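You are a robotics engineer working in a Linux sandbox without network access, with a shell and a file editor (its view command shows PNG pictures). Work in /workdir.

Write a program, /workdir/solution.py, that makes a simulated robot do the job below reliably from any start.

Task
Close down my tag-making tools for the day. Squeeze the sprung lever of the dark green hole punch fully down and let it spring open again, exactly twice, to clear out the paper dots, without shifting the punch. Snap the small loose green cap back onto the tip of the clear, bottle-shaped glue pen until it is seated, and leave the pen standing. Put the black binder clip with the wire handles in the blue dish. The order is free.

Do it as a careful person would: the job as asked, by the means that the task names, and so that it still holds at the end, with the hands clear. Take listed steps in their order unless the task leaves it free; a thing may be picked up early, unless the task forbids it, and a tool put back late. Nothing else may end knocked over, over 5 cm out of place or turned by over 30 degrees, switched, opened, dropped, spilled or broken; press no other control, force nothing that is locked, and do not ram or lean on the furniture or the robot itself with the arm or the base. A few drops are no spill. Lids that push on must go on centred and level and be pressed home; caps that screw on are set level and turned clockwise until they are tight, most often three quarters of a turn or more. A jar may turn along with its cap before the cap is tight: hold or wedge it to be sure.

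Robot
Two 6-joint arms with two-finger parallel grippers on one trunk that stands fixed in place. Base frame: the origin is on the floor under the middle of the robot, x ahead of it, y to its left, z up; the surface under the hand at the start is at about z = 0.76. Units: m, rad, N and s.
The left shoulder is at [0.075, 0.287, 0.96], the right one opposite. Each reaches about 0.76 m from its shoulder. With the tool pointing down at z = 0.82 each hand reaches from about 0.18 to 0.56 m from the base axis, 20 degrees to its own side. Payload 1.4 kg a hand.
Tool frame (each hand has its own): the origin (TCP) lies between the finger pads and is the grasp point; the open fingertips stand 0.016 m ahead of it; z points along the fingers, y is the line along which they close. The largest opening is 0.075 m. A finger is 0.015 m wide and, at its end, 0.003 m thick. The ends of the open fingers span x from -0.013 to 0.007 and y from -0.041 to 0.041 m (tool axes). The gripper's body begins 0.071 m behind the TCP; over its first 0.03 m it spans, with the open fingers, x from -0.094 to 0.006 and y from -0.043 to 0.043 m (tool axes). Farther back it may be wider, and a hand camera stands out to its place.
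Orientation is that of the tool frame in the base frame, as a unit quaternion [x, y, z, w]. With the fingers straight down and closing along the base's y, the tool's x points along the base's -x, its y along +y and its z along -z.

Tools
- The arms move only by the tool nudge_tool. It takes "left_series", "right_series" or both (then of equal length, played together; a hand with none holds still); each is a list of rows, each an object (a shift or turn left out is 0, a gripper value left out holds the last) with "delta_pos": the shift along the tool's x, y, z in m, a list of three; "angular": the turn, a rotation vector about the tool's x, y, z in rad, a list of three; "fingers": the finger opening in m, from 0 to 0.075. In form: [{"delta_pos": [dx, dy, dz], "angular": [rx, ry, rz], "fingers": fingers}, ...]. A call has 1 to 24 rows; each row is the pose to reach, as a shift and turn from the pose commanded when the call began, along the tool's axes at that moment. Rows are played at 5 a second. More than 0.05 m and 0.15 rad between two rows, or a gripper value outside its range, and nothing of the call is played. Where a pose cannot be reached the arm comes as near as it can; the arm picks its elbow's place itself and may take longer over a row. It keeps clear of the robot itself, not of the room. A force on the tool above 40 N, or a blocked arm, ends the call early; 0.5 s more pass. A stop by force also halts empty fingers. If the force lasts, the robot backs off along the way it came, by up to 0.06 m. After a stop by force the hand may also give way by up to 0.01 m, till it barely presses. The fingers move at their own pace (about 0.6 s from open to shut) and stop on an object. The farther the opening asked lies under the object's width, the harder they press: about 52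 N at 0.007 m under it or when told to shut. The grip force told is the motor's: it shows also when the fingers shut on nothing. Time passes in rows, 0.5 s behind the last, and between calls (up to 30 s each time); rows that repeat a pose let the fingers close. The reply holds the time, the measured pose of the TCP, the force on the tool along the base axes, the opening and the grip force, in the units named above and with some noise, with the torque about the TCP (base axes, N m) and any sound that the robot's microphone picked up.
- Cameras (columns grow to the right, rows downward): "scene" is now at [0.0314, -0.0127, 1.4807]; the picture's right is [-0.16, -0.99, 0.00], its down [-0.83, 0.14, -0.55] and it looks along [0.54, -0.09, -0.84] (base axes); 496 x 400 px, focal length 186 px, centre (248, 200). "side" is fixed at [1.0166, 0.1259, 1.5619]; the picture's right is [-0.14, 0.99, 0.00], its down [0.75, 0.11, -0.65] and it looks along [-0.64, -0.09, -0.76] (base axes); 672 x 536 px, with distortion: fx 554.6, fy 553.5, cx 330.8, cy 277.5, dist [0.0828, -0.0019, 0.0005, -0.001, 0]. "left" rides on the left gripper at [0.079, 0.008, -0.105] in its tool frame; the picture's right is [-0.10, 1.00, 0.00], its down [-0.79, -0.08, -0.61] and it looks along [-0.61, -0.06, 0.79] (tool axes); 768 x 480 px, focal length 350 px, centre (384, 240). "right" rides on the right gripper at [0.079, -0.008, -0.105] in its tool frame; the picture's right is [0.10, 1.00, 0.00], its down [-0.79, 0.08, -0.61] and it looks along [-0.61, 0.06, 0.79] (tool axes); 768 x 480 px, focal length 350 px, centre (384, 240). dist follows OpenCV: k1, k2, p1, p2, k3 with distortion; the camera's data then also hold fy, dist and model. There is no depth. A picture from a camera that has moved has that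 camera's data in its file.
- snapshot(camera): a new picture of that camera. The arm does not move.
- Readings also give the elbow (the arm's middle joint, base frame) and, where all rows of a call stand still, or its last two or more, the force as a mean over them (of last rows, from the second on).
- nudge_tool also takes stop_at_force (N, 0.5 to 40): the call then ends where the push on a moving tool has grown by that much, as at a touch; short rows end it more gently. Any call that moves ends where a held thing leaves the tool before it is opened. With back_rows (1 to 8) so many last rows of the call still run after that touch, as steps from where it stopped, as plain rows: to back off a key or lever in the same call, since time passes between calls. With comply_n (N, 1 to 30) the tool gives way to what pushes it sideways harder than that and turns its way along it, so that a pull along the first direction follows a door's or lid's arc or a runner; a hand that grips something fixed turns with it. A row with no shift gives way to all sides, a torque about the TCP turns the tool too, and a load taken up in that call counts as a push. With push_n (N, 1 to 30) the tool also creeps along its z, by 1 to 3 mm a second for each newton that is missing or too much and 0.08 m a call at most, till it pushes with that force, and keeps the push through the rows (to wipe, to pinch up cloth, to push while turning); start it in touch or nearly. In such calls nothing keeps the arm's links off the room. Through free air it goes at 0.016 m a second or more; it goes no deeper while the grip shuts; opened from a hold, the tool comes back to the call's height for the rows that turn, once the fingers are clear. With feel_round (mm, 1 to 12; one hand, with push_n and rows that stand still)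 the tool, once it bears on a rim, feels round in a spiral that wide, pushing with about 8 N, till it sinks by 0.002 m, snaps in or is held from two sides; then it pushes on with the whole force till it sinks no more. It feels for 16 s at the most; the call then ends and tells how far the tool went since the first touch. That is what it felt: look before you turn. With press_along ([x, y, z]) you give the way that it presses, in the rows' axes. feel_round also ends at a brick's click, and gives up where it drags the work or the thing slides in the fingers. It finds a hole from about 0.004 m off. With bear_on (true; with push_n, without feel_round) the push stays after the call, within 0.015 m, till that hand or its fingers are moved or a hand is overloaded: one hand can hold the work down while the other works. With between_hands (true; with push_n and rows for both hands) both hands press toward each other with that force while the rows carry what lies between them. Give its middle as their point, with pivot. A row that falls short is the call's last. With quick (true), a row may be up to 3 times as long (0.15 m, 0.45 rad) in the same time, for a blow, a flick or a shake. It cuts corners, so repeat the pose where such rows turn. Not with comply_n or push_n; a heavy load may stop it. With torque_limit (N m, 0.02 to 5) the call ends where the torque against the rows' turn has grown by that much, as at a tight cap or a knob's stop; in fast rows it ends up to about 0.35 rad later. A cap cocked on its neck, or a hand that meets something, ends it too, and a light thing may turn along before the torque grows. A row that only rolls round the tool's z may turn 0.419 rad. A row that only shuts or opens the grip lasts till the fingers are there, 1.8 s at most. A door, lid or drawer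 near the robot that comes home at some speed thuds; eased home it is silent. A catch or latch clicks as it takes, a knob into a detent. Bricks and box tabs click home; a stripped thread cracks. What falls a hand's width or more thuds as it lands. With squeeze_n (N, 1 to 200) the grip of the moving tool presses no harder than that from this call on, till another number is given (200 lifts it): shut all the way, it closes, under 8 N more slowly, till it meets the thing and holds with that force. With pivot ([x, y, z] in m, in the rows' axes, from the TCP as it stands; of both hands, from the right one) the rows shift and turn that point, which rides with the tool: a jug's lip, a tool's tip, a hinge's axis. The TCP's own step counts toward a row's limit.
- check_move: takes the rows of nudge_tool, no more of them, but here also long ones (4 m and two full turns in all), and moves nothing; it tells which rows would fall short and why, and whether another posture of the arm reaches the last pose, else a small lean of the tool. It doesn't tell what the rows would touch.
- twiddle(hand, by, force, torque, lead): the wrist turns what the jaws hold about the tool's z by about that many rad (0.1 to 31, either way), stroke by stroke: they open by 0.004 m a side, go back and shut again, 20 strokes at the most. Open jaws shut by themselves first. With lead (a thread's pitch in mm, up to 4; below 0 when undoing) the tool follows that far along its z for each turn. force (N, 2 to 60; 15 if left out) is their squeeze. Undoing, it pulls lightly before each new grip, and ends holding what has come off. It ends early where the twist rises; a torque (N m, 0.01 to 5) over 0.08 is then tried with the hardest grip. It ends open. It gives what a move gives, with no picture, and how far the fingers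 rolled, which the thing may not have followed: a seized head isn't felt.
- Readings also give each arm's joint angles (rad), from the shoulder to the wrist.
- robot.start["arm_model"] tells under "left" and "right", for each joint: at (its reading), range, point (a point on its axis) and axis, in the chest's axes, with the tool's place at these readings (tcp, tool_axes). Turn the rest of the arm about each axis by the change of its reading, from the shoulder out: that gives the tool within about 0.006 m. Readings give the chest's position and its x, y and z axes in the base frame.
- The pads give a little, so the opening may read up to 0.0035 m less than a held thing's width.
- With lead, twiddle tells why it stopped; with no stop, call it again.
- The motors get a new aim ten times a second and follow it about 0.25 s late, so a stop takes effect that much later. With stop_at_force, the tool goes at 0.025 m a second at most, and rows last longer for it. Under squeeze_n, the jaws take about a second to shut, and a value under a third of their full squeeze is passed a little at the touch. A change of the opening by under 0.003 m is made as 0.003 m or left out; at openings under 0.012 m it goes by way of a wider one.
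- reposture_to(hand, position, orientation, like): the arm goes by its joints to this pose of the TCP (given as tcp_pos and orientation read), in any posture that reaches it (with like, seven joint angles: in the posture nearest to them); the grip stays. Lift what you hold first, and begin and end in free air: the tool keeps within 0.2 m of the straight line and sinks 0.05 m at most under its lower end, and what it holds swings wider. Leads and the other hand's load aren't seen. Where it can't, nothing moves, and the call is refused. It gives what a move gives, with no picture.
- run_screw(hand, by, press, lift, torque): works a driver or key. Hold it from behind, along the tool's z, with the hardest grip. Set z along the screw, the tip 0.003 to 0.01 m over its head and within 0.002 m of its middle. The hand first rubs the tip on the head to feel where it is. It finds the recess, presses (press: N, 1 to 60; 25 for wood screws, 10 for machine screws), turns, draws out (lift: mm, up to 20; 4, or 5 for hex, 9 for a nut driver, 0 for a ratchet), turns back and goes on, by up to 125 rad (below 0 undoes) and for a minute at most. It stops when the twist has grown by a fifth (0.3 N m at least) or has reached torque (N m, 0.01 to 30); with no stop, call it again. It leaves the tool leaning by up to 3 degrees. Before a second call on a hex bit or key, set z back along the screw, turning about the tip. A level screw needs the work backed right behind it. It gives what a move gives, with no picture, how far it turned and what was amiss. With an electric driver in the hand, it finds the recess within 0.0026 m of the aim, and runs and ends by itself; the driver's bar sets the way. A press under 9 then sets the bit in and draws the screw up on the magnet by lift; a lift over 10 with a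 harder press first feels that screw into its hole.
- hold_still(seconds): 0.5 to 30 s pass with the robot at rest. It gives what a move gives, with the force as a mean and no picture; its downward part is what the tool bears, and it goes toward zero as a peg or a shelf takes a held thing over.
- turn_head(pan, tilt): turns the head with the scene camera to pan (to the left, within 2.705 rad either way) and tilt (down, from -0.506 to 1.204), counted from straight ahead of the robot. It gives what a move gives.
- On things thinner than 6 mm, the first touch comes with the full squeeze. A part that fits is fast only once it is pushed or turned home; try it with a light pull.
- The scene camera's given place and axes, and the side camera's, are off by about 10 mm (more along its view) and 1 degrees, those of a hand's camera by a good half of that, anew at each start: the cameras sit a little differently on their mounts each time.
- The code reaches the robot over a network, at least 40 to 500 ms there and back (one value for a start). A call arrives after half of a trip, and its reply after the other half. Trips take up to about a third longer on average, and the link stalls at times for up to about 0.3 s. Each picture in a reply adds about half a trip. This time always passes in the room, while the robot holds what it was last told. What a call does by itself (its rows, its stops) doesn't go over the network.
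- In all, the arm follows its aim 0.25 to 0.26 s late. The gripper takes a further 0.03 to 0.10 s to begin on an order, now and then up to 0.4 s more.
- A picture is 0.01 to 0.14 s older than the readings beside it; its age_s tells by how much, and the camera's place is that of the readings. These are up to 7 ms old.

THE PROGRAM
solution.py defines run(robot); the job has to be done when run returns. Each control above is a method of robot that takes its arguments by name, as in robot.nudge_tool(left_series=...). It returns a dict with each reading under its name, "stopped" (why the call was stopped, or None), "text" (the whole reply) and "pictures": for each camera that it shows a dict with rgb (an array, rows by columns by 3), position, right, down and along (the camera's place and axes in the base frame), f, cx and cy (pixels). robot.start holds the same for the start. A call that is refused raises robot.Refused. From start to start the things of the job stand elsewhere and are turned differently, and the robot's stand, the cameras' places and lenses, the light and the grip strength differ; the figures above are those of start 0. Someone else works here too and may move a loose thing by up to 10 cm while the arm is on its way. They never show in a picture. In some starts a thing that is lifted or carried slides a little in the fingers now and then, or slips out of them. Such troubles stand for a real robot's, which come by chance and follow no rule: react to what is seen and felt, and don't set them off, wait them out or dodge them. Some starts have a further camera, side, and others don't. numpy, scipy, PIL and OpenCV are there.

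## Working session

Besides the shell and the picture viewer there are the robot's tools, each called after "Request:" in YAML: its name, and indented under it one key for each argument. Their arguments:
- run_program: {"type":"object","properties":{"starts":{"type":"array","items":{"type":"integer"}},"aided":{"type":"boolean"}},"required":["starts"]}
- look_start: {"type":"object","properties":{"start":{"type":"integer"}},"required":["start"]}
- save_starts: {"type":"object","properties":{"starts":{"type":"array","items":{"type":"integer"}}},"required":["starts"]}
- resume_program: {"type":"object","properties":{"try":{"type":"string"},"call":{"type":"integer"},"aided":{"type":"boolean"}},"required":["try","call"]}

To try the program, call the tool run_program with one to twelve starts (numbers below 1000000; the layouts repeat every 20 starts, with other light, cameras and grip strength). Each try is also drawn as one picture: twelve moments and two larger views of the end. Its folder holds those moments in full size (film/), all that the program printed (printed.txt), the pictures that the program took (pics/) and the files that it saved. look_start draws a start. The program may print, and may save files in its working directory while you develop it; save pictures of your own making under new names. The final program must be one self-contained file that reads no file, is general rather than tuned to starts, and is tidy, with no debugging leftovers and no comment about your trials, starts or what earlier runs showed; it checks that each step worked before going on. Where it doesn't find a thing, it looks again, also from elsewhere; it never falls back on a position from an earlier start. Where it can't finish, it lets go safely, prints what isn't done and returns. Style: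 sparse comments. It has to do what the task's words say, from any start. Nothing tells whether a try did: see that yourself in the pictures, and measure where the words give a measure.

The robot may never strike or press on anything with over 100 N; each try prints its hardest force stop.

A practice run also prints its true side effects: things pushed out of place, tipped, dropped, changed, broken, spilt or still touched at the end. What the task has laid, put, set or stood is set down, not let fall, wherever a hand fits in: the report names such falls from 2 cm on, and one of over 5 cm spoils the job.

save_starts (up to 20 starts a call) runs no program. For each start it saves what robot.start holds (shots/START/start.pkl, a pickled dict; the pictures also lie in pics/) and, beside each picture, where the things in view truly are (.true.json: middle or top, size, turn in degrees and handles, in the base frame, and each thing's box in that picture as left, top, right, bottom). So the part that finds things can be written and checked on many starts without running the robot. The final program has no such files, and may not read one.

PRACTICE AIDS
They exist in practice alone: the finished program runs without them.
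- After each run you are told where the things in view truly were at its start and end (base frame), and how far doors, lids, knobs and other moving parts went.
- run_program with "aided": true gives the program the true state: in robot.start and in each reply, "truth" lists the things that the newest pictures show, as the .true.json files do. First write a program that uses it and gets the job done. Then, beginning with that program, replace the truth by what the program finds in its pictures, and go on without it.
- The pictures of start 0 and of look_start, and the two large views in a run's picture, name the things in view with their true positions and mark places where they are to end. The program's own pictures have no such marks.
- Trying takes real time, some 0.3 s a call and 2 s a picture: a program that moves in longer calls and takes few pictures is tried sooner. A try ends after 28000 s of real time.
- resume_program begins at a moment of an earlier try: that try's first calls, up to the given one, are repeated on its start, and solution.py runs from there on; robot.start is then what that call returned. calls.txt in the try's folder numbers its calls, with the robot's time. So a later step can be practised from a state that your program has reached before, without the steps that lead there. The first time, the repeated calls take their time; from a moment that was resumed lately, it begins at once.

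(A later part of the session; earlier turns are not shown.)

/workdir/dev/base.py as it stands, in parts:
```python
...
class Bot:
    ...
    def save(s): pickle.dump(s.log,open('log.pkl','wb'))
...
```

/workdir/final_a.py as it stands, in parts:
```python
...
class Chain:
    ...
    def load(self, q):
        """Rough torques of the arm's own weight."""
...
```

```bash
cd /workdir && ls runs | tail -8; grep -v "settle" runs/044_start30/notes.txt | head -120
```

```text
043_start210
043_start30
043_start70
043_start90
044_start210
044_start30
044_start70
044_start90
[3]   TRUE {'glue p': ([0.525, 0.03, 0.817], [0.036, 0.029, 0.114], -136.0), 'binder': ([0.573, 0.057, 0.768], [0.032, 0.053, 0.017], 51.0), 'cap of': ([0.481, -0.014, 0.769], [0.014, 0.014, 0.019], -135.0)}
[5]   TRUE {'glue p': ([0.525, 0.03, 0.817], [0.036, 0.029, 0.114], -136.0), 'binder': ([0.573, 0.057, 0.768], [0.032, 0.053, 0.017], 51.0), 'cap of': ([0.481, -0.014, 0.769], [0.014, 0.014, 0.019], -135.0)}
[7]   TRUE {'glue p': ([0.525, 0.03, 0.817], [0.036, 0.029, 0.114], -136.0), 'binder': ([0.573, 0.057, 0.768], [0.032, 0.053, 0.017], 51.0), 'cap of': ([0.481, -0.014, 0.769], [0.014, 0.014, 0.019], -135.0)}
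[9]   TRUE {'glue p': ([0.525, 0.03, 0.817], [0.036, 0.029, 0.114], -136.0), 'binder': ([0.573, 0.057, 0.768], [0.032, 0.053, 0.017], 51.0), 'cap of': ([0.481, -0.014, 0.769], [0.014, 0.014, 0.019], -135.0)}
[11]   TRUE {'glue p': ([0.525, 0.03, 0.817], [0.036, 0.029, 0.114], -136.0), 'binder': ([0.573, 0.057, 0.768], [0.032, 0.053, 0.017], 51.0), 'cap of': ([0.481, -0.014, 0.769], [0.014, 0.014, 0.019], -135.0)}
[13]   TRUE {'glue p': ([0.525, 0.03, 0.817], [0.036, 0.029, 0.114], -136.0), 'binder': ([0.573, 0.057, 0.768], [0.032, 0.053, 0.017], 51.0), 'cap of': ([0.481, -0.014, 0.769], [0.014, 0.014, 0.019], -135.0)}
[15]   TRUE {'glue p': ([0.525, 0.03, 0.817], [0.036, 0.029, 0.114], -136.0), 'binder': ([0.573, 0.057, 0.768], [0.032, 0.053, 0.017], 51.0), 'cap of': ([0.481, -0.014, 0.769], [0.014, 0.014, 0.019], -135.0)}
[17]   TRUE {'glue p': ([0.525, 0.03, 0.817], [0.036, 0.029, 0.114], -136.0), 'binder': ([0.573, 0.057, 0.768], [0.032, 0.053, 0.017], 51.0)}
[20]   TRUE {'glue p': ([0.525, 0.03, 0.817], [0.036, 0.029, 0.114], -136.0), 'binder': ([0.573, 0.057, 0.768], [0.032, 0.053, 0.017], 51.0), 'cap of': ([0.481, -0.014, 0.769], [0.014, 0.014, 0.019], -135.0)}
[22]   TRUE {'glue p': ([0.525, 0.03, 0.817], [0.036, 0.029, 0.114], -136.0), 'binder': ([0.573, 0.057, 0.768], [0.032, 0.053, 0.017], 51.0), 'cap of': ([0.481, -0.014, 0.769], [0.014, 0.014, 0.019], -135.0)}
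[24]   TRUE {'glue p': ([0.525, 0.03, 0.817], [0.036, 0.029, 0.114], -136.0), 'binder': ([0.573, 0.057, 0.768], [0.032, 0.053, 0.017], 51.0), 'cap of': ([0.481, -0.014, 0.769], [0.014, 0.014, 0.019], -135.0)}
[26]   TRUE {'glue p': ([0.525, 0.03, 0.817], [0.036, 0.029, 0.114], -136.0), 'binder': ([0.573, 0.057, 0.768], [0.032, 0.053, 0.017], 51.0), 'cap of': ([0.481, -0.014, 0.769], [0.014, 0.014, 0.019], -135.0)}
[28]   TRUE {'glue p': ([0.525, 0.03, 0.817], [0.036, 0.029, 0.114], -136.0), 'binder': ([0.573, 0.057, 0.768], [0.032, 0.053, 0.017], 51.0), 'cap of': ([0.481, -0.014, 0.769], [0.014, 0.014, 0.019], -135.0)}
[30]   TRUE {'glue p': ([0.525, 0.03, 0.817], [0.036, 0.029, 0.114], -136.0), 'binder': ([0.573, 0.057, 0.768], [0.032, 0.053, 0.017], 51.0), 'cap of': ([0.481, -0.014, 0.769], [0.014, 0.014, 0.019], -135.0)}
[32]   TRUE {'glue p': ([0.525, 0.03, 0.817], [0.036, 0.029, 0.114], -136.0), 'binder': ([0.573, 0.057, 0.768], [0.032, 0.053, 0.017], 51.0), 'cap of': ([0.481, -0.014, 0.769], [0.014, 0.014, 0.019], -135.0)}
[34]   TRUE {'glue p': ([0.525, 0.03, 0.817], [0.036, 0.029, 0.114], -136.0), 'binder': ([0.573, 0.057, 0.768], [0.032, 0.053, 0.017], 51.0)}
[34] links [7, 13, 6, 6, 13, 12, 7, 6, 6, 11, 4, 8, 11, 6, 8, 4] [True, True]
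[34] find cap 0 [np.float64(0.88), np.float64(0.76), 0.6] [ 0.4754 -0.0261  0.    ]
[34] find glue pen 3 [np.float64(0.78)] [0.5205 0.0166 0.    ]
[34] find hole punch 4 [np.float64(0.85)] [ 0.3109 -0.1881  5.4546]
[34] find binder clip 5 [np.float64(0.56)] [0.5813 0.0331 2.4504]
[34] find blue dish 6 [np.float64(0.89)] [0.5942 0.1617 0.    ]
[43] plan cap 1.9648981301517616 right [ 0.5505  0.3629 -0.7518]
[45]   TRUE {'glue p': ([0.525, 0.03, 0.817], [0.036, 0.029, 0.114], -136.0), 'binder': ([0.573, 0.057, 0.768], [0.032, 0.053, 0.017], 51.0), 'cap of': ([0.481, -0.014, 0.769], [0.014, 0.014, 0.019], -135.0)}
[45]   check glue pen 0.81 1.0 [-0.5 -0.8  0. ] 0.8
[49]   TRUE {'glue p': ([0.525, 0.03, 0.817], [0.036, 0.029, 0.114], -136.0), 'binder': ([0.573, 0.057, 0.768], [0.032, 0.053, 0.017], 51.0), 'cap of': ([0.481, -0.014, 0.769], [0.014, 0.014, 0.019], -135.0)}
[49]   check cap 0.95 1.0 [0.3 0.4 0. ] 0.93
[51]   TRUE {'glue p': ([0.525, 0.03, 0.817], [0.036, 0.029, 0.114], -136.0), 'binder': ([0.573, 0.057, 0.768], [0.032, 0.053, 0.017], 51.0), 'cap of': ([0.481, -0.014, 0.769], [0.014, 0.014, 0.019], -135.0)}
[51]   check cap 0.94 1.0 [0.4 0.3 0. ] 0.94
[53]   TRUE {'glue p': ([0.525, 0.03, 0.817], [0.036, 0.029, 0.114], -136.0), 'binder': ([0.573, 0.057, 0.768], [0.032, 0.053, 0.017], 51.0), 'cap of': ([0.481, -0.014, 0.769], [0.014, 0.014, 0.019], -135.0)}
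[53]   check cap 0.9 1.0 [0.3 0.3 0. ] 0.9
[57]   TRUE {'glue p': ([0.525, 0.03, 0.817], [0.036, 0.029, 0.114], -136.0), 'binder': ([0.573, 0.057, 0.768], [0.032, 0.053, 0.017], 51.0), 'cap of': ([0.481, -0.014, 0.769], [0.014, 0.014, 0.019], -135.0)}
[57]   held 0.99 [ 0.3 -0.4] 0.0113 0.98
[70]   TRUE {'glue p': ([0.525, 0.03, 0.817], [0.036, 0.029, 0.114], -136.0), 'binder': ([0.573, 0.057, 0.768], [0.032, 0.053, 0.017], 51.0), 'cap of': ([0.527, 0.028, 0.886], [0.014, 0.014, 0.019], -124.0)}
[70]   held 0.97 [-0.2  1.4] 0.0106 0.86
[70]   axis 0.43 [-0.75 -0.5   0.  ]
[70]   off 2.6
[73]   TRUE {'glue p': ([0.525, 0.03, 0.817], [0.036, 0.029, 0.114], -136.0), 'binder': ([0.573, 0.057, 0.768], [0.032, 0.053, 0.017], 51.0), 'cap of': ([0.526, 0.03, 0.886], [0.014, 0.014, 0.019], -124.0)}
[73]   held 0.97 [ 0.  -0.1] 0.0106 0.97
[73]   axis 0.42 [-1.   -0.25  0.  ]
[73]   off 1.1
[75]   TRUE {'glue p': ([0.525, 0.03, 0.817], [0.036, 0.029, 0.114], -136.0), 'binder': ([0.573, 0.057, 0.768], [0.032, 0.053, 0.017], 51.0), 'cap of': ([0.526, 0.03, 0.887], [0.014, 0.014, 0.019], -124.0)}
[75]   held 0.97 [-0.   0.1] 0.0106 0.97
[75]   axis 0.42 [-0.75 -0.75  0.  ]
[75]   off 0.0
[79]   lower [ -0.1  -0.1 117.6] [ 2.3 12.6 -2.8 -5.1 -0.7  2.1]
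[80]   lower [ -0.7   0.4 116.5] [ 0.5 15.  -2.8 -7.1 -2.5  2.2]
[81]   lower [  1.1   0.2 115.9] [ 1.8 16.6 -2.9 -2.7 -2.3  2.3]
[82]   lower [  0.1   0.8 112.6] [ 0.3 14.  -2.7 -1.  -2.5  2.5]
[83]   lower [  2.    1.2 113.7] [ 1.6 14.8  4.4 -0.9 -0.3  2.6]
[84]   lower [  1.3   2.2 113.6] [-0.1 17.1  4.7  4.9 -0.1  2.7]
[85]   lower [  2.    1.2 113.7] [ 0.8 19.3  5.  10.6  0.3  2.8]
[85] NOSNAP 0
[89]   TRUE {'glue p': ([0.525, 0.03, 0.817], [0.036, 0.029, 0.114], -136.0), 'binder': ([0.573, 0.057, 0.768], [0.032, 0.053, 0.017], 51.0), 'cap of': ([0.419, 0.033, 0.919], [0.014, 0.014, 0.019], -157.0)}
[91]   TRUE {'glue p': ([0.525, 0.03, 0.817], [0.036, 0.029, 0.114], -136.0), 'binder': ([0.573, 0.057, 0.768], [0.032, 0.053, 0.017], 51.0), 'cap of': ([0.42, -0.037, 0.916], [0.014, 0.014, 0.019], -122.0)}
[93]   TRUE {'glue p': ([0.525, 0.03, 0.817], [0.036, 0.029, 0.114], -136.0), 'binder': ([0.573, 0.057, 0.768], [0.032, 0.053, 0.017], 51.0), 'cap of': ([0.513, -0.046, 0.917], [0.014, 0.014, 0.019], -92.0)}
[93] find glue pen 3 [np.float64(0.74)] [0.5204 0.0162 0.    ]
[99]   TRUE {'glue p': ([0.525, 0.03, 0.817], [0.036, 0.029, 0.114], -136.0), 'binder': ([0.573, 0.057, 0.768], [0.032, 0.053, 0.017], 51.0), 'cap of': ([0.526, 0.028, 0.888], [0.014, 0.014, 0.019], -127.0)}
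[99]   held 0.97 [-0.5  1.7] 0.0104 0.84
[99]   axis 0.44 [-0.25  0.25  0.  ]
[99]   off 2.6
[103]   TRUE {'glue p': ([0.525, 0.03, 0.817], [0.036, 0.029, 0.114], -136.0), 'binder': ([0.573, 0.057, 0.768], [0.032, 0.053, 0.017], 51.0), 'cap of': ([0.525, 0.03, 0.886], [0.014, 0.014, 0.019], -126.0)}
[103]   held 0.97 [-0.  0.] 0.0104 0.97
[103]   axis 0.4 [-0.25  0.25  0.  ]
[103]   off 0.2
[104]   lower [  0.7  -0.  118.8] [ 2.  10.  -1.6  4.3 -2.9  2.7]
[105]   lower [ -1.6  -1.5 115.7] [ 2.5 10.8 -1.5 -6.3 -1.9  2.9]
[106]   lower [ -0.1  -0.4 115.9] [ 2.9 10.6 -1.8 -4.1 -1.8  3.1]
[107]   lower [  0.2  -0.2 115.1] [ 3.3 13.1 -1.8 -4.4 -1.7  3.3]
[108]   lower [  1.    1.1 114.9] [ 2.8 15.4 -1.8  1.2 -1.6  3.5]
[109]   lower [  1.    1.  114.4] [ 2.6 17.3 -1.6  4.3 -1.3  3.7]
[110]   lower [  1.2   1.2 113.6] [ 2.4 18.4 -1.4  9.2 -1.   3.9]
[110] NOSNAP 1
[114]   TRUE {'glue p': ([0.525, 0.03, 0.817], [0.036, 0.029, 0.114], -136.0), 'binder': ([0.573, 0.057, 0.768], [0.032, 0.053, 0.017], 51.0), 'cap of': ([0.418, 0.032, 0.917], [0.014, 0.014, 0.019], -161.0)}
[116]   TRUE {'glue p': ([0.525, 0.03, 0.817], [0.036, 0.029, 0.114], -136.0), 'binder': ([0.573, 0.057, 0.768], [0.032, 0.053, 0.017], 51.0), 'cap of': ([0.419, -0.037, 0.915], [0.014, 0.014, 0.019], -122.0)}
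[118]   TRUE {'glue p': ([0.525, 0.03, 0.817], [0.036, 0.029, 0.114], -136.0), 'binder': ([0.573, 0.057, 0.768], [0.032, 0.053, 0.017], 51.0), 'cap of': ([0.512, -0.046, 0.917], [0.014, 0.014, 0.019], -89.0)}
[118] find glue pen 3 [np.float64(0.72)] [0.5199 0.016  0.    ]
[127]   TRUE {'glue p': ([0.525, 0.03, 0.817], [0.036, 0.029, 0.114], -136.0), 'binder': ([0.573, 0.057, 0.768], [0.032, 0.053, 0.017], 51.0), 'cap of': ([0.527, 0.029, 0.885], [0.014, 0.014, 0.019], -124.0)}
[127]   held 0.97 [-0.3  2.6] 0.0099 0.74
[127]   axis 0.38 [0.25 0.25 0.  ]
[127]   off 1.8
[130]   TRUE {'glue p': ([0.525, 0.03, 0.817], [0.036, 0.029, 0.114], -136.0), 'binder': ([0.573, 0.057, 0.768], [0.032, 0.053, 0.017], 51.0), 'cap of': ([0.526, 0.032, 0.885], [0.014, 0.014, 0.019], -124.0)}
[130]   held 0.97 [ 0.  -0.1] 0.0099 0.97
[130]   axis 0.39 [0. 0. 0.]
[130]   off -1.0
[133]   TRUE {'glue p': ([0.525, 0.03, 0.817], [0.036, 0.029, 0.114], -136.0), 'binder': ([0.573, 0.057, 0.768], [0.032, 0.053, 0.017], 51.0), 'cap of': ([0.526, 0.032, 0.887], [0.014, 0.014, 0.019], -124.0)}
[133]   held 0.97 [0. 0.] 0.0099 0.97
[133]   axis 0.4 [0.  0.5 0. ]
[133]   off -0.8
[138]   lower [  0.4   0.  117.7] [ 0.3 11.2 -4.5 -0.1  3.7  0.3]
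[139]   lower [  0.5   1.4 118.2] [-1.3 15.2 -4.4  3.7  3.8  0.2]
[140]   lower [  0.1   1.1 117.5] [-2.3 14.1 -6.4  7.7  4.3  0.2]
[141]   lower [  0.3  -0.8 115.8] [-1.1 16.8 -9.3  8.5  1.8  0.1]
[142]   lower [  0.2  -0.  114.1] [-2.1 17.3 -9.4  9.3 -0.5  0.1]
[143]   lower [  1.   -0.3 114. ] [-0.  18.5 -4.4  5.2  1.2  0.1]
[144]   lower [  1.3   1.2 114. ] [-1.  20.2 -2.3  8.8  0.8  0.1]
[145]   lower [  1.5   1.3 113.8] [-1.2 20.9  0.9 10.8  0.8  0.1]
[145] NOSNAP 2
[149]   TRUE {'glue p': ([0.525, 0.03, 0.817], [0.036, 0.029, 0.114], -136.0), 'binder': ([0.573, 0.057, 0.768], [0.032, 0.053, 0.017], 51.0), 'cap of': ([0.416, 0.032, 0.916], [0.014, 0.014, 0.019], -157.0)}
[151]   TRUE {'glue p': ([0.525, 0.03, 0.817], [0.036, 0.029, 0.114], -136.0), 'binder': ([0.573, 0.057, 0.768], [0.032, 0.053, 0.017], 51.0), 'cap of': ([0.418, -0.037, 0.915], [0.014, 0.014, 0.019], -122.0)}
[153]   TRUE {'glue p': ([0.525, 0.03, 0.817], [0.036, 0.029, 0.114], -136.0), 'binder': ([0.573, 0.057, 0.768], [0.032, 0.053, 0.017], 51.0), 'cap of': ([0.511, -0.044, 0.917], [0.014, 0.014, 0.019], -89.0)}
[153] find glue pen 3 [np.float64(0.74)] [0.5201 0.0165 0.    ]
[160]   TRUE {'glue p': ([0.525, 0.03, 0.817], [0.036, 0.029, 0.114], -136.0), 'binder': ([0.573, 0.057, 0.768], [0.032, 0.053, 0.017], 51.0), 'cap of': ([0.527, 0.029, 0.886], [0.014, 0.014, 0.019], -124.0)}
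[160]   held 0.97 [-0.4  2.6] 0.0099 0.73
[160]   axis 0.43 [-0.75  0.25  0.  ]
[160]   off 2.2
[163]   TRUE {'glue p': ([0.525, 0.03, 0.817], [0.036, 0.029, 0.114], -136.0), 'binder': ([0.573, 0.057, 0.768], [0.032, 0.053, 0.017], 51.0), 'cap of': ([0.528, 0.031, 0.887], [0.014, 0.014, 0.019], -124.0)}
[163]   held 0.97 [ 0.1 -0. ] 0.0099 0.97
[163]   axis 0.43 [-0.5  0.5  0. ]
[163]   off 1.3
[166]   TRUE {'glue p': ([0.525, 0.03, 0.817], [0.036, 0.029, 0.114], -136.0), 'binder': ([0.573, 0.057, 0.768], [0.032, 0.053, 0.017], 51.0), 'cap of': ([0.527, 0.031, 0.886], [0.014, 0.014, 0.019], -124.0)}
[166]   held 0.97 [-0.1  0. ] 0.0098 0.97
[166]   axis 0.44 [-0.75  0.5   0.  ]
[166]   off 0.8
[167]   lower [  0.2  -0.2 117.5] [ 2.5 -9.7 -1.6  0.1 -1.4  0.9]
[168]   lower [  0.   -0.3 115.4] [ 2.9 10.2 -6.6  4.8 -1.3  1.1]
[169]   lower [ -0.   -0.1 115. ] [ 3.3 14.6 -8.6  5.8 -0.2  1.3]
[170]   lower [ -0.4   0.3 114.5] [ 1.5 18.  -8.6  4.  -3.   1.4]
[171]   lower [  1.4   0.8 114.4] [ 3.1 18.4 -4.6  6.1 -0.8 -0.4]
[171] NOSNAP 3
```

```bash
cd /workdir && sed -n 312,336p src/e_job.py; grep -v "settle" runs/044_start30/notes.txt | grep -v TRUE | sed -n 95,175p
```

```text
    def aim_cap(self, arm, rim, axes, R):
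        """Lines the cap up over the nozzle by sight. Gives the rim and the pen's axis as the arm reckons it."""
        pen, axis, first = self.places[PEN], spot(self.places[PEN]), rim
        for _ in range(3):
            arm.settle(axis + (NOZZLE + 0.006) * UP, R, rim, up=0.002)
            view = self.rig.look(arm)
            rim = self.held_cap(arm, view, rim, axes)
            if rim is not None:
                arm.cargo = rim + CAP.points @ axes.T
            if rim is None or norm(rim - first) > 0.004:
                raise Again("the cap slid in the fingers")
            seen, plain = pen_axis([view], pen)
            note("  axis", round(plain, 2), (seen - pen) * 1000)  #D
            if plain < 0.28 or norm(seen - pen) > 0.004:
                return rim, None
            p, held = arm.body.holder(view)
            side = R[:, 1]
            off = (spot(seen) - p - held @ rim) @ side
            axis += side * ((arm.pose(rim)[0] - axis) @ side + off)
            note("  off", round(off * 1000, 1))  #D
            if abs(off) < 0.001:
                break
        return rim, axis

[229]   held 0.97 [-0.  -0.1] 0.011 0.97
[229]   axis 0.39 [-0.5  0.5  0. ]
[229]   off -1.0
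[235]   lower [  0.3   0.8 118.4] [ 1.3 12.7  1.1 -0.6  5.2  1.5]
[236]   lower [  0.5  -0.5 116.2] [ 3.  14.3 -2.8  3.3  5.7  1.6]
[237]   lower [ -1.1  -0.1 114. ] [ 0.9 17.4 -7.8  4.2  3.8  1.8]
[238]   lower [ -1.4  -0.6 110.3] [ 1.4 15.5 -7.9 -0.3  6.2  1.9]
[239]   lower [ -1.5  -0.7 107.4] [ 1.2 15.1 -8.  -4.7  6.7  2. ]
[240]   lower [ -1.1  -0.5 103.7] [ 1.1 12.8 -8.2 -6.4  7.2  2.2]
[242]   press 1.5 [  0.7   0.1 101.6] [-2.8, -2.8, 0.9] 2.0 [-0.4 -2.5 -0.  -1.7  0.  -2. ]
[243]   press 3.0 [ 0.8  0.3 99.3] [-6.1, -4.1, 1.4] 3.0 [-0.4  1.5  2.  -6.7  0.  -0. ]
[244]   press 4.5 [ 1.9  1.1 99.5] [-2.5, -2.5, 4.3] 4.3 [ -0.4   1.5   5.  -16.7   0.   -0. ]
[245]   press 6.0 [ 2.4  1.6 98.1] [0.2, 0.0, 6.8] 5.3 [ -0.4   3.5   9.  -25.7  -1.   -0. ]
[246]   press 7.5 [ 2.8  2.6 98.6] [1.4, 0.5, 7.8] 6.7 [  0.6   3.5   9.  -29.7  -1.   -0. ]
[247]   press 9.0 [ 0.8  1.1 97.2] [0.0, -0.4, 8.0] 8.0 [  0.6   4.5   7.  -16.7  -1.   -0. ]
[248] REPLY ['heard: snap']
[248]   press 10.5 [-0.3  0.4 96. ] [1.8, 0.6, 8.7] 9.4 [  0.6   4.5   9.  -13.7  -1.   -0. ]
[249]   press 12.5 [ 0.6  2.3 95.9] [1.5, 0.3, 12.8] 11.1 [  2.6   6.5  10.  -23.7  -1.   -0. ]
[251]   press eased [  3.9   2.3 100.8] [2.3, 0.8, 1.4]
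[251] plan shift right [-0.018  -0.0312  0.    ]
[260]   capped 0.89 1.0 [2.1 4.5 0. ]
[263] plan clip 0.985039755410042 [ 0.3485 -0.3988 -0.8483]
[265]   check glue pen 0.68 1.0 [-1.1 -0.3  0. ] 0.67
[269]   check binder clip 0.87 1.0 [  0.4  -0.2 -45.7] 0.85
[271]   check binder clip 0.85 1.0 [  0.7  -0.2 -35.2] 0.84
[278]   clip width 0.0314
[280] plan drop 0.0 [ 0.506  -0.1309 -0.8525] [ 0.0025 -0.0007  0.0266]
[280]   low
[282]   check blue dish 0.94 1.0 [-0.3  0.3  0. ] 0.93
[284]   clip width 0.0311
[285]   check blue dish 0.85 0.92 [-0.1  0.9  0. ] 0.84
[291]   check blue dish 0.87 1.0 [0.1 0.  0. ] 0.87
[291]   black in dish 1.02
[294]   capped 0.91 1.0 [-0.1  0.1  0. ]
[297]   check blue dish 0.87 1.0 [0.2 0.3 0. ] 0.86
[297]   black in dish 1.03
```

```bash
cd /workdir && ls runs/044_start30/pics | head -70 | tr '\n' ' '; cat dev/picsheet.py; cat dev/rec.py
```

```text
000_left.json 000_left.png 000_right.json 000_right.png 000_scene.json 000_scene.png 000_side.json 000_side.png 004_left.json 004_left.png 006_left.json 006_left.png 009_left.json 009_left.png 011_left.json 011_left.png 014_left.json 014_left.png 016_left.json 016_left.png 019_left.json 019_left.png 021_left.json 021_left.png 025_right.json 025_right.png 028_right.json 028_right.png 030_right.json 030_right.png 033_right.json 033_right.png 035_right.json 035_right.png 038_right.json 038_right.png 040_right.json 040_right.png 043_right.json 043_right.png 056_right.json 056_right.png 061_right.json 061_right.png 063_right.json 063_right.png 066_right.json 066_right.png 071_right.json 071_right.png 086_right.json 086_right.png 090_right.json 090_right.png 092_right.json 092_right.png 109_right.json 109_right.png 111_right.json 111_right.png 113_right.json 113_right.png 120_right.json 120_right.png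 125_right.json 125_right.png 138_right.json 138_right.png 140_right.json 140_right.png import sys, glob, os
from PIL import Image, ImageDraw
d, a, b = sys.argv[1], int(sys.argv[2]), int(sys.argv[3])
pics = sorted(glob.glob(f'runs/{d}/pics/*.png'))[a:b]
W, H, cols = 480, 300, 4
sheet = Image.new('RGB', (W * cols, H * ((len(pics) + cols - 1) // cols)))
for i, f in enumerate(pics):
    t = Image.open(f).convert('RGB').resize((W, H))
    ImageDraw.Draw(t).text((3, 3), os.path.basename(f), fill=(255, 255, 0))
    sheet.paste(t, ((i % cols) * W, (i // cols) * H))
sheet.save('v/a.png')


# ---- development wrapper
import pickle as _pk, time as _time, traceback as _tb
np.set_printoptions(precision=4, suppress=True, linewidth=200)
_LOG = []
def note(*a):
    with open('notes.txt', 'a') as f: print(f'[{len(_LOG)-1}]', *a, file=f)
def extra(r): return [x for x in r['text'].split('\n') if not x.startswith(('t:', 'left_', 'right_', 'chest', 'head', 'left joints', 'right joints', 'taken', 'stops so far'))]
class _Rec:
    def __init__(s, r): s.r = r; s.start = r.start; s.Refused = r.Refused; _LOG.append(('start', {}, r.start))
    def __getattr__(s, n):
        def f(**kw):
            r = getattr(s.r, n)(**kw); _LOG.append((n, kw, r))
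            if extra(r) and 'every row' not in r['text']: note('REPLY', extra(r))
            if n == 'snapshot' and r.get('truth'):
                note('  TRUE', {t['name'][:6]: (t.get('middle') or t.get('centre'), t.get('size'), t.get('yaw')) for t in r['truth'] if t['name'] in ('glue pen', 'cap of the glue pen', 'binder clip')})
            return r
        return f
_run = run
def run(robot):
    try: _run(_Rec(robot))
    except Exception: note(_tb.format_exc()); print('CRASH', _tb.format_exc()[-300:])
    finally: _pk.dump(_LOG, open('log.pkl', 'wb'))
```

```bash
cd /workdir && cat > dev/t62.py <<'E'
import pickle, sys, numpy as np
from PIL import Image, ImageDraw
L = pickle.load(open(f'runs/{sys.argv[1]}/log.pkl','rb'))
calls = list(map(int, sys.argv[2:]))
sheet = Image.new('RGB', (480*3, 600*((len(calls)+2)//3)))
for i,c in enumerate(calls):
    pic = list(L[c][2]['pictures'].values())[0]
    im = Image.fromarray(np.asarray(pic['rgb'])).crop((330,170,450,320)).resize((480,600), Image.BICUBIC)
    ImageDraw.Draw(im).text((3,3), str(c), fill=(255,255,0))
    sheet.paste(im, ((i%3)*480,(i//3)*600))
sheet.save('v/a.png')
E
python3 dev/t62.py 044_start30 57 75 103 133 166 229
```

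```text
(no output)
```

View /workdir/v/a.png

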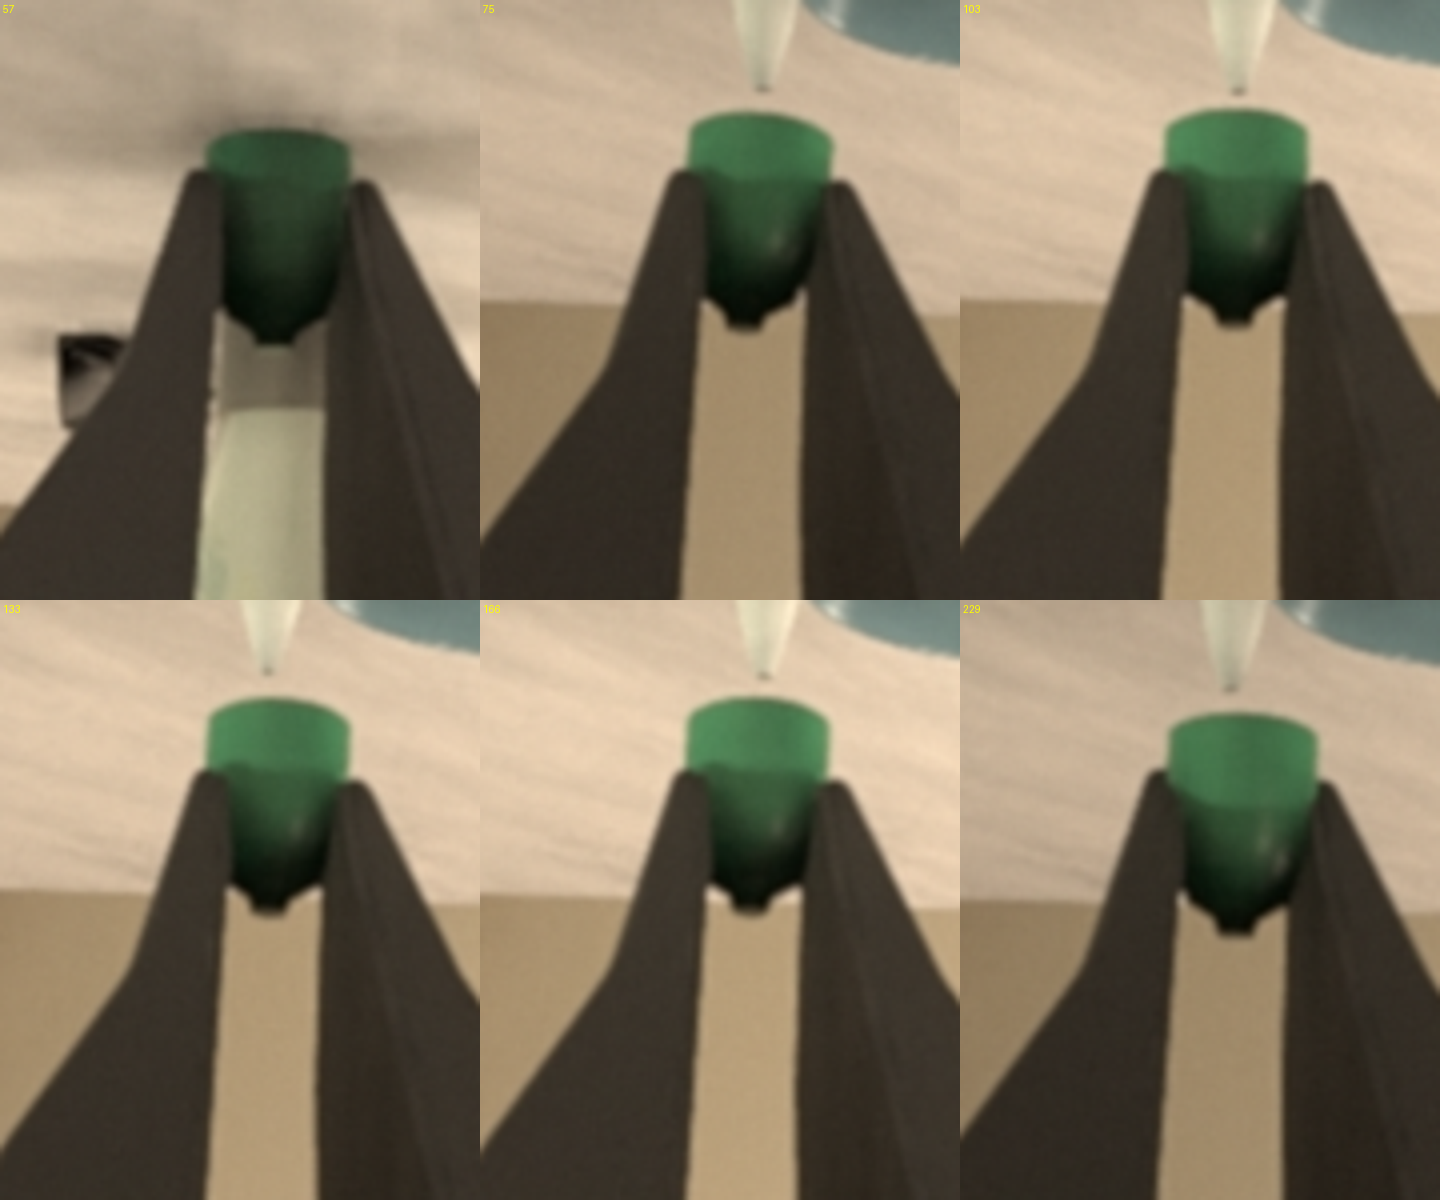

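```bash
cd /workdir && for d in runs/02[0-9]_* runs/03* runs/04*; do [ -f $d/notes.txt ] || continue; n=$(grep -c NOSNAP $d/notes.txt); if [ $n -gt 0 ]; then echo "== $d"; grep -E "NOSNAP|held|heard: snap|AGAIN|plan cap" $d/notes.txt | cut -c1-110; fi; done | head -150; ls -d runs/02[0-9]_* runs/03* runs/04* | while read d; do [ -f $d/notes.txt ] && grep -l "heard: snap" $d/notes.txt; done | wc -l
```

```text
== runs/026_start16
[39] plan cap 2.0857932857420773 left [ 0.2837 -0.1359 -0.9492]
[53] AGAIN the cap did not show in its place
[55] plan cap 0.9745218389469368 left [ 0.3325 -0.2361 -0.9131]
[70]   held 0.99 [ 0.  -1.1] 0.0112 0.96
[80]   held 0.96 [ 0.2 -0.2] 0.0112 0.95
[92]   held 0.97 [-0.1 -0.2] 0.0112 0.96
[115] NOSNAP 0
[139] AGAIN this hand cannot bring the cap to the pen
[156] plan cap 1.0556999422207927 right [ 0.3056  0.27   -0.9131]
[234] plan cap 1.0133500777683424 left [ 0.3327 -0.2358 -0.9131]
== runs/027_start107
[41] plan cap 2.191843389794939 left [ 0.2153 -0.6232 -0.7518]
[57]   held 0.99 [-0.8 -0.9] 0.0108 0.95
[66]   held 0.99 [ 0.2 -0.1] 0.0108 0.99
[69]   held 0.99 [-0.1  0. ] 0.0108 0.99
[78] NOSNAP 0
[93]   held 0.99 [ 0.2 -0.1] 0.0108 0.98
[104] NOSNAP 1
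[120]   held 0.99 [ 0.3 -0.1] 0.0108 0.98
[138] REPLY ['heard: snap']
== runs/044_start30
[43] plan cap 1.9648981301517616 right [ 0.5505  0.3629 -0.7518]
[57]   held 0.99 [ 0.3 -0.4] 0.0113 0.98
[70]   held 0.97 [-0.2  1.4] 0.0106 0.86
[73]   held 0.97 [ 0.  -0.1] 0.0106 0.97
[75]   held 0.97 [-0.   0.1] 0.0106 0.97
[85] NOSNAP 0
[99]   held 0.97 [-0.5  1.7] 0.0104 0.84
[103]   held 0.97 [-0.  0.] 0.0104 0.97
[110] NOSNAP 1
[127]   held 0.97 [-0.3  2.6] 0.0099 0.74
[130]   held 0.97 [ 0.  -0.1] 0.0099 0.97
[133]   held 0.97 [0. 0.] 0.0099 0.97
[145] NOSNAP 2
[160]   held 0.97 [-0.4  2.6] 0.0099 0.73
[163]   held 0.97 [ 0.1 -0. ] 0.0099 0.97
[166]   held 0.97 [-0.1  0. ] 0.0098 0.97
[171] NOSNAP 3
[179] AGAIN the cap did not snap on
[200] plan cap 2.1100671639049784 right [ 0.5506  0.3629 -0.7518]
[215]   held 0.98 [0.5 0.7] 0.0108 0.95
[223]   held 0.97 [0.  0.1] 0.0111 0.97
[227]   held 0.97 [0. 0.] 0.011 0.97
[229]   held 0.97 [-0.  -0.1] 0.011 0.97
[248] REPLY ['heard: snap']
54
```

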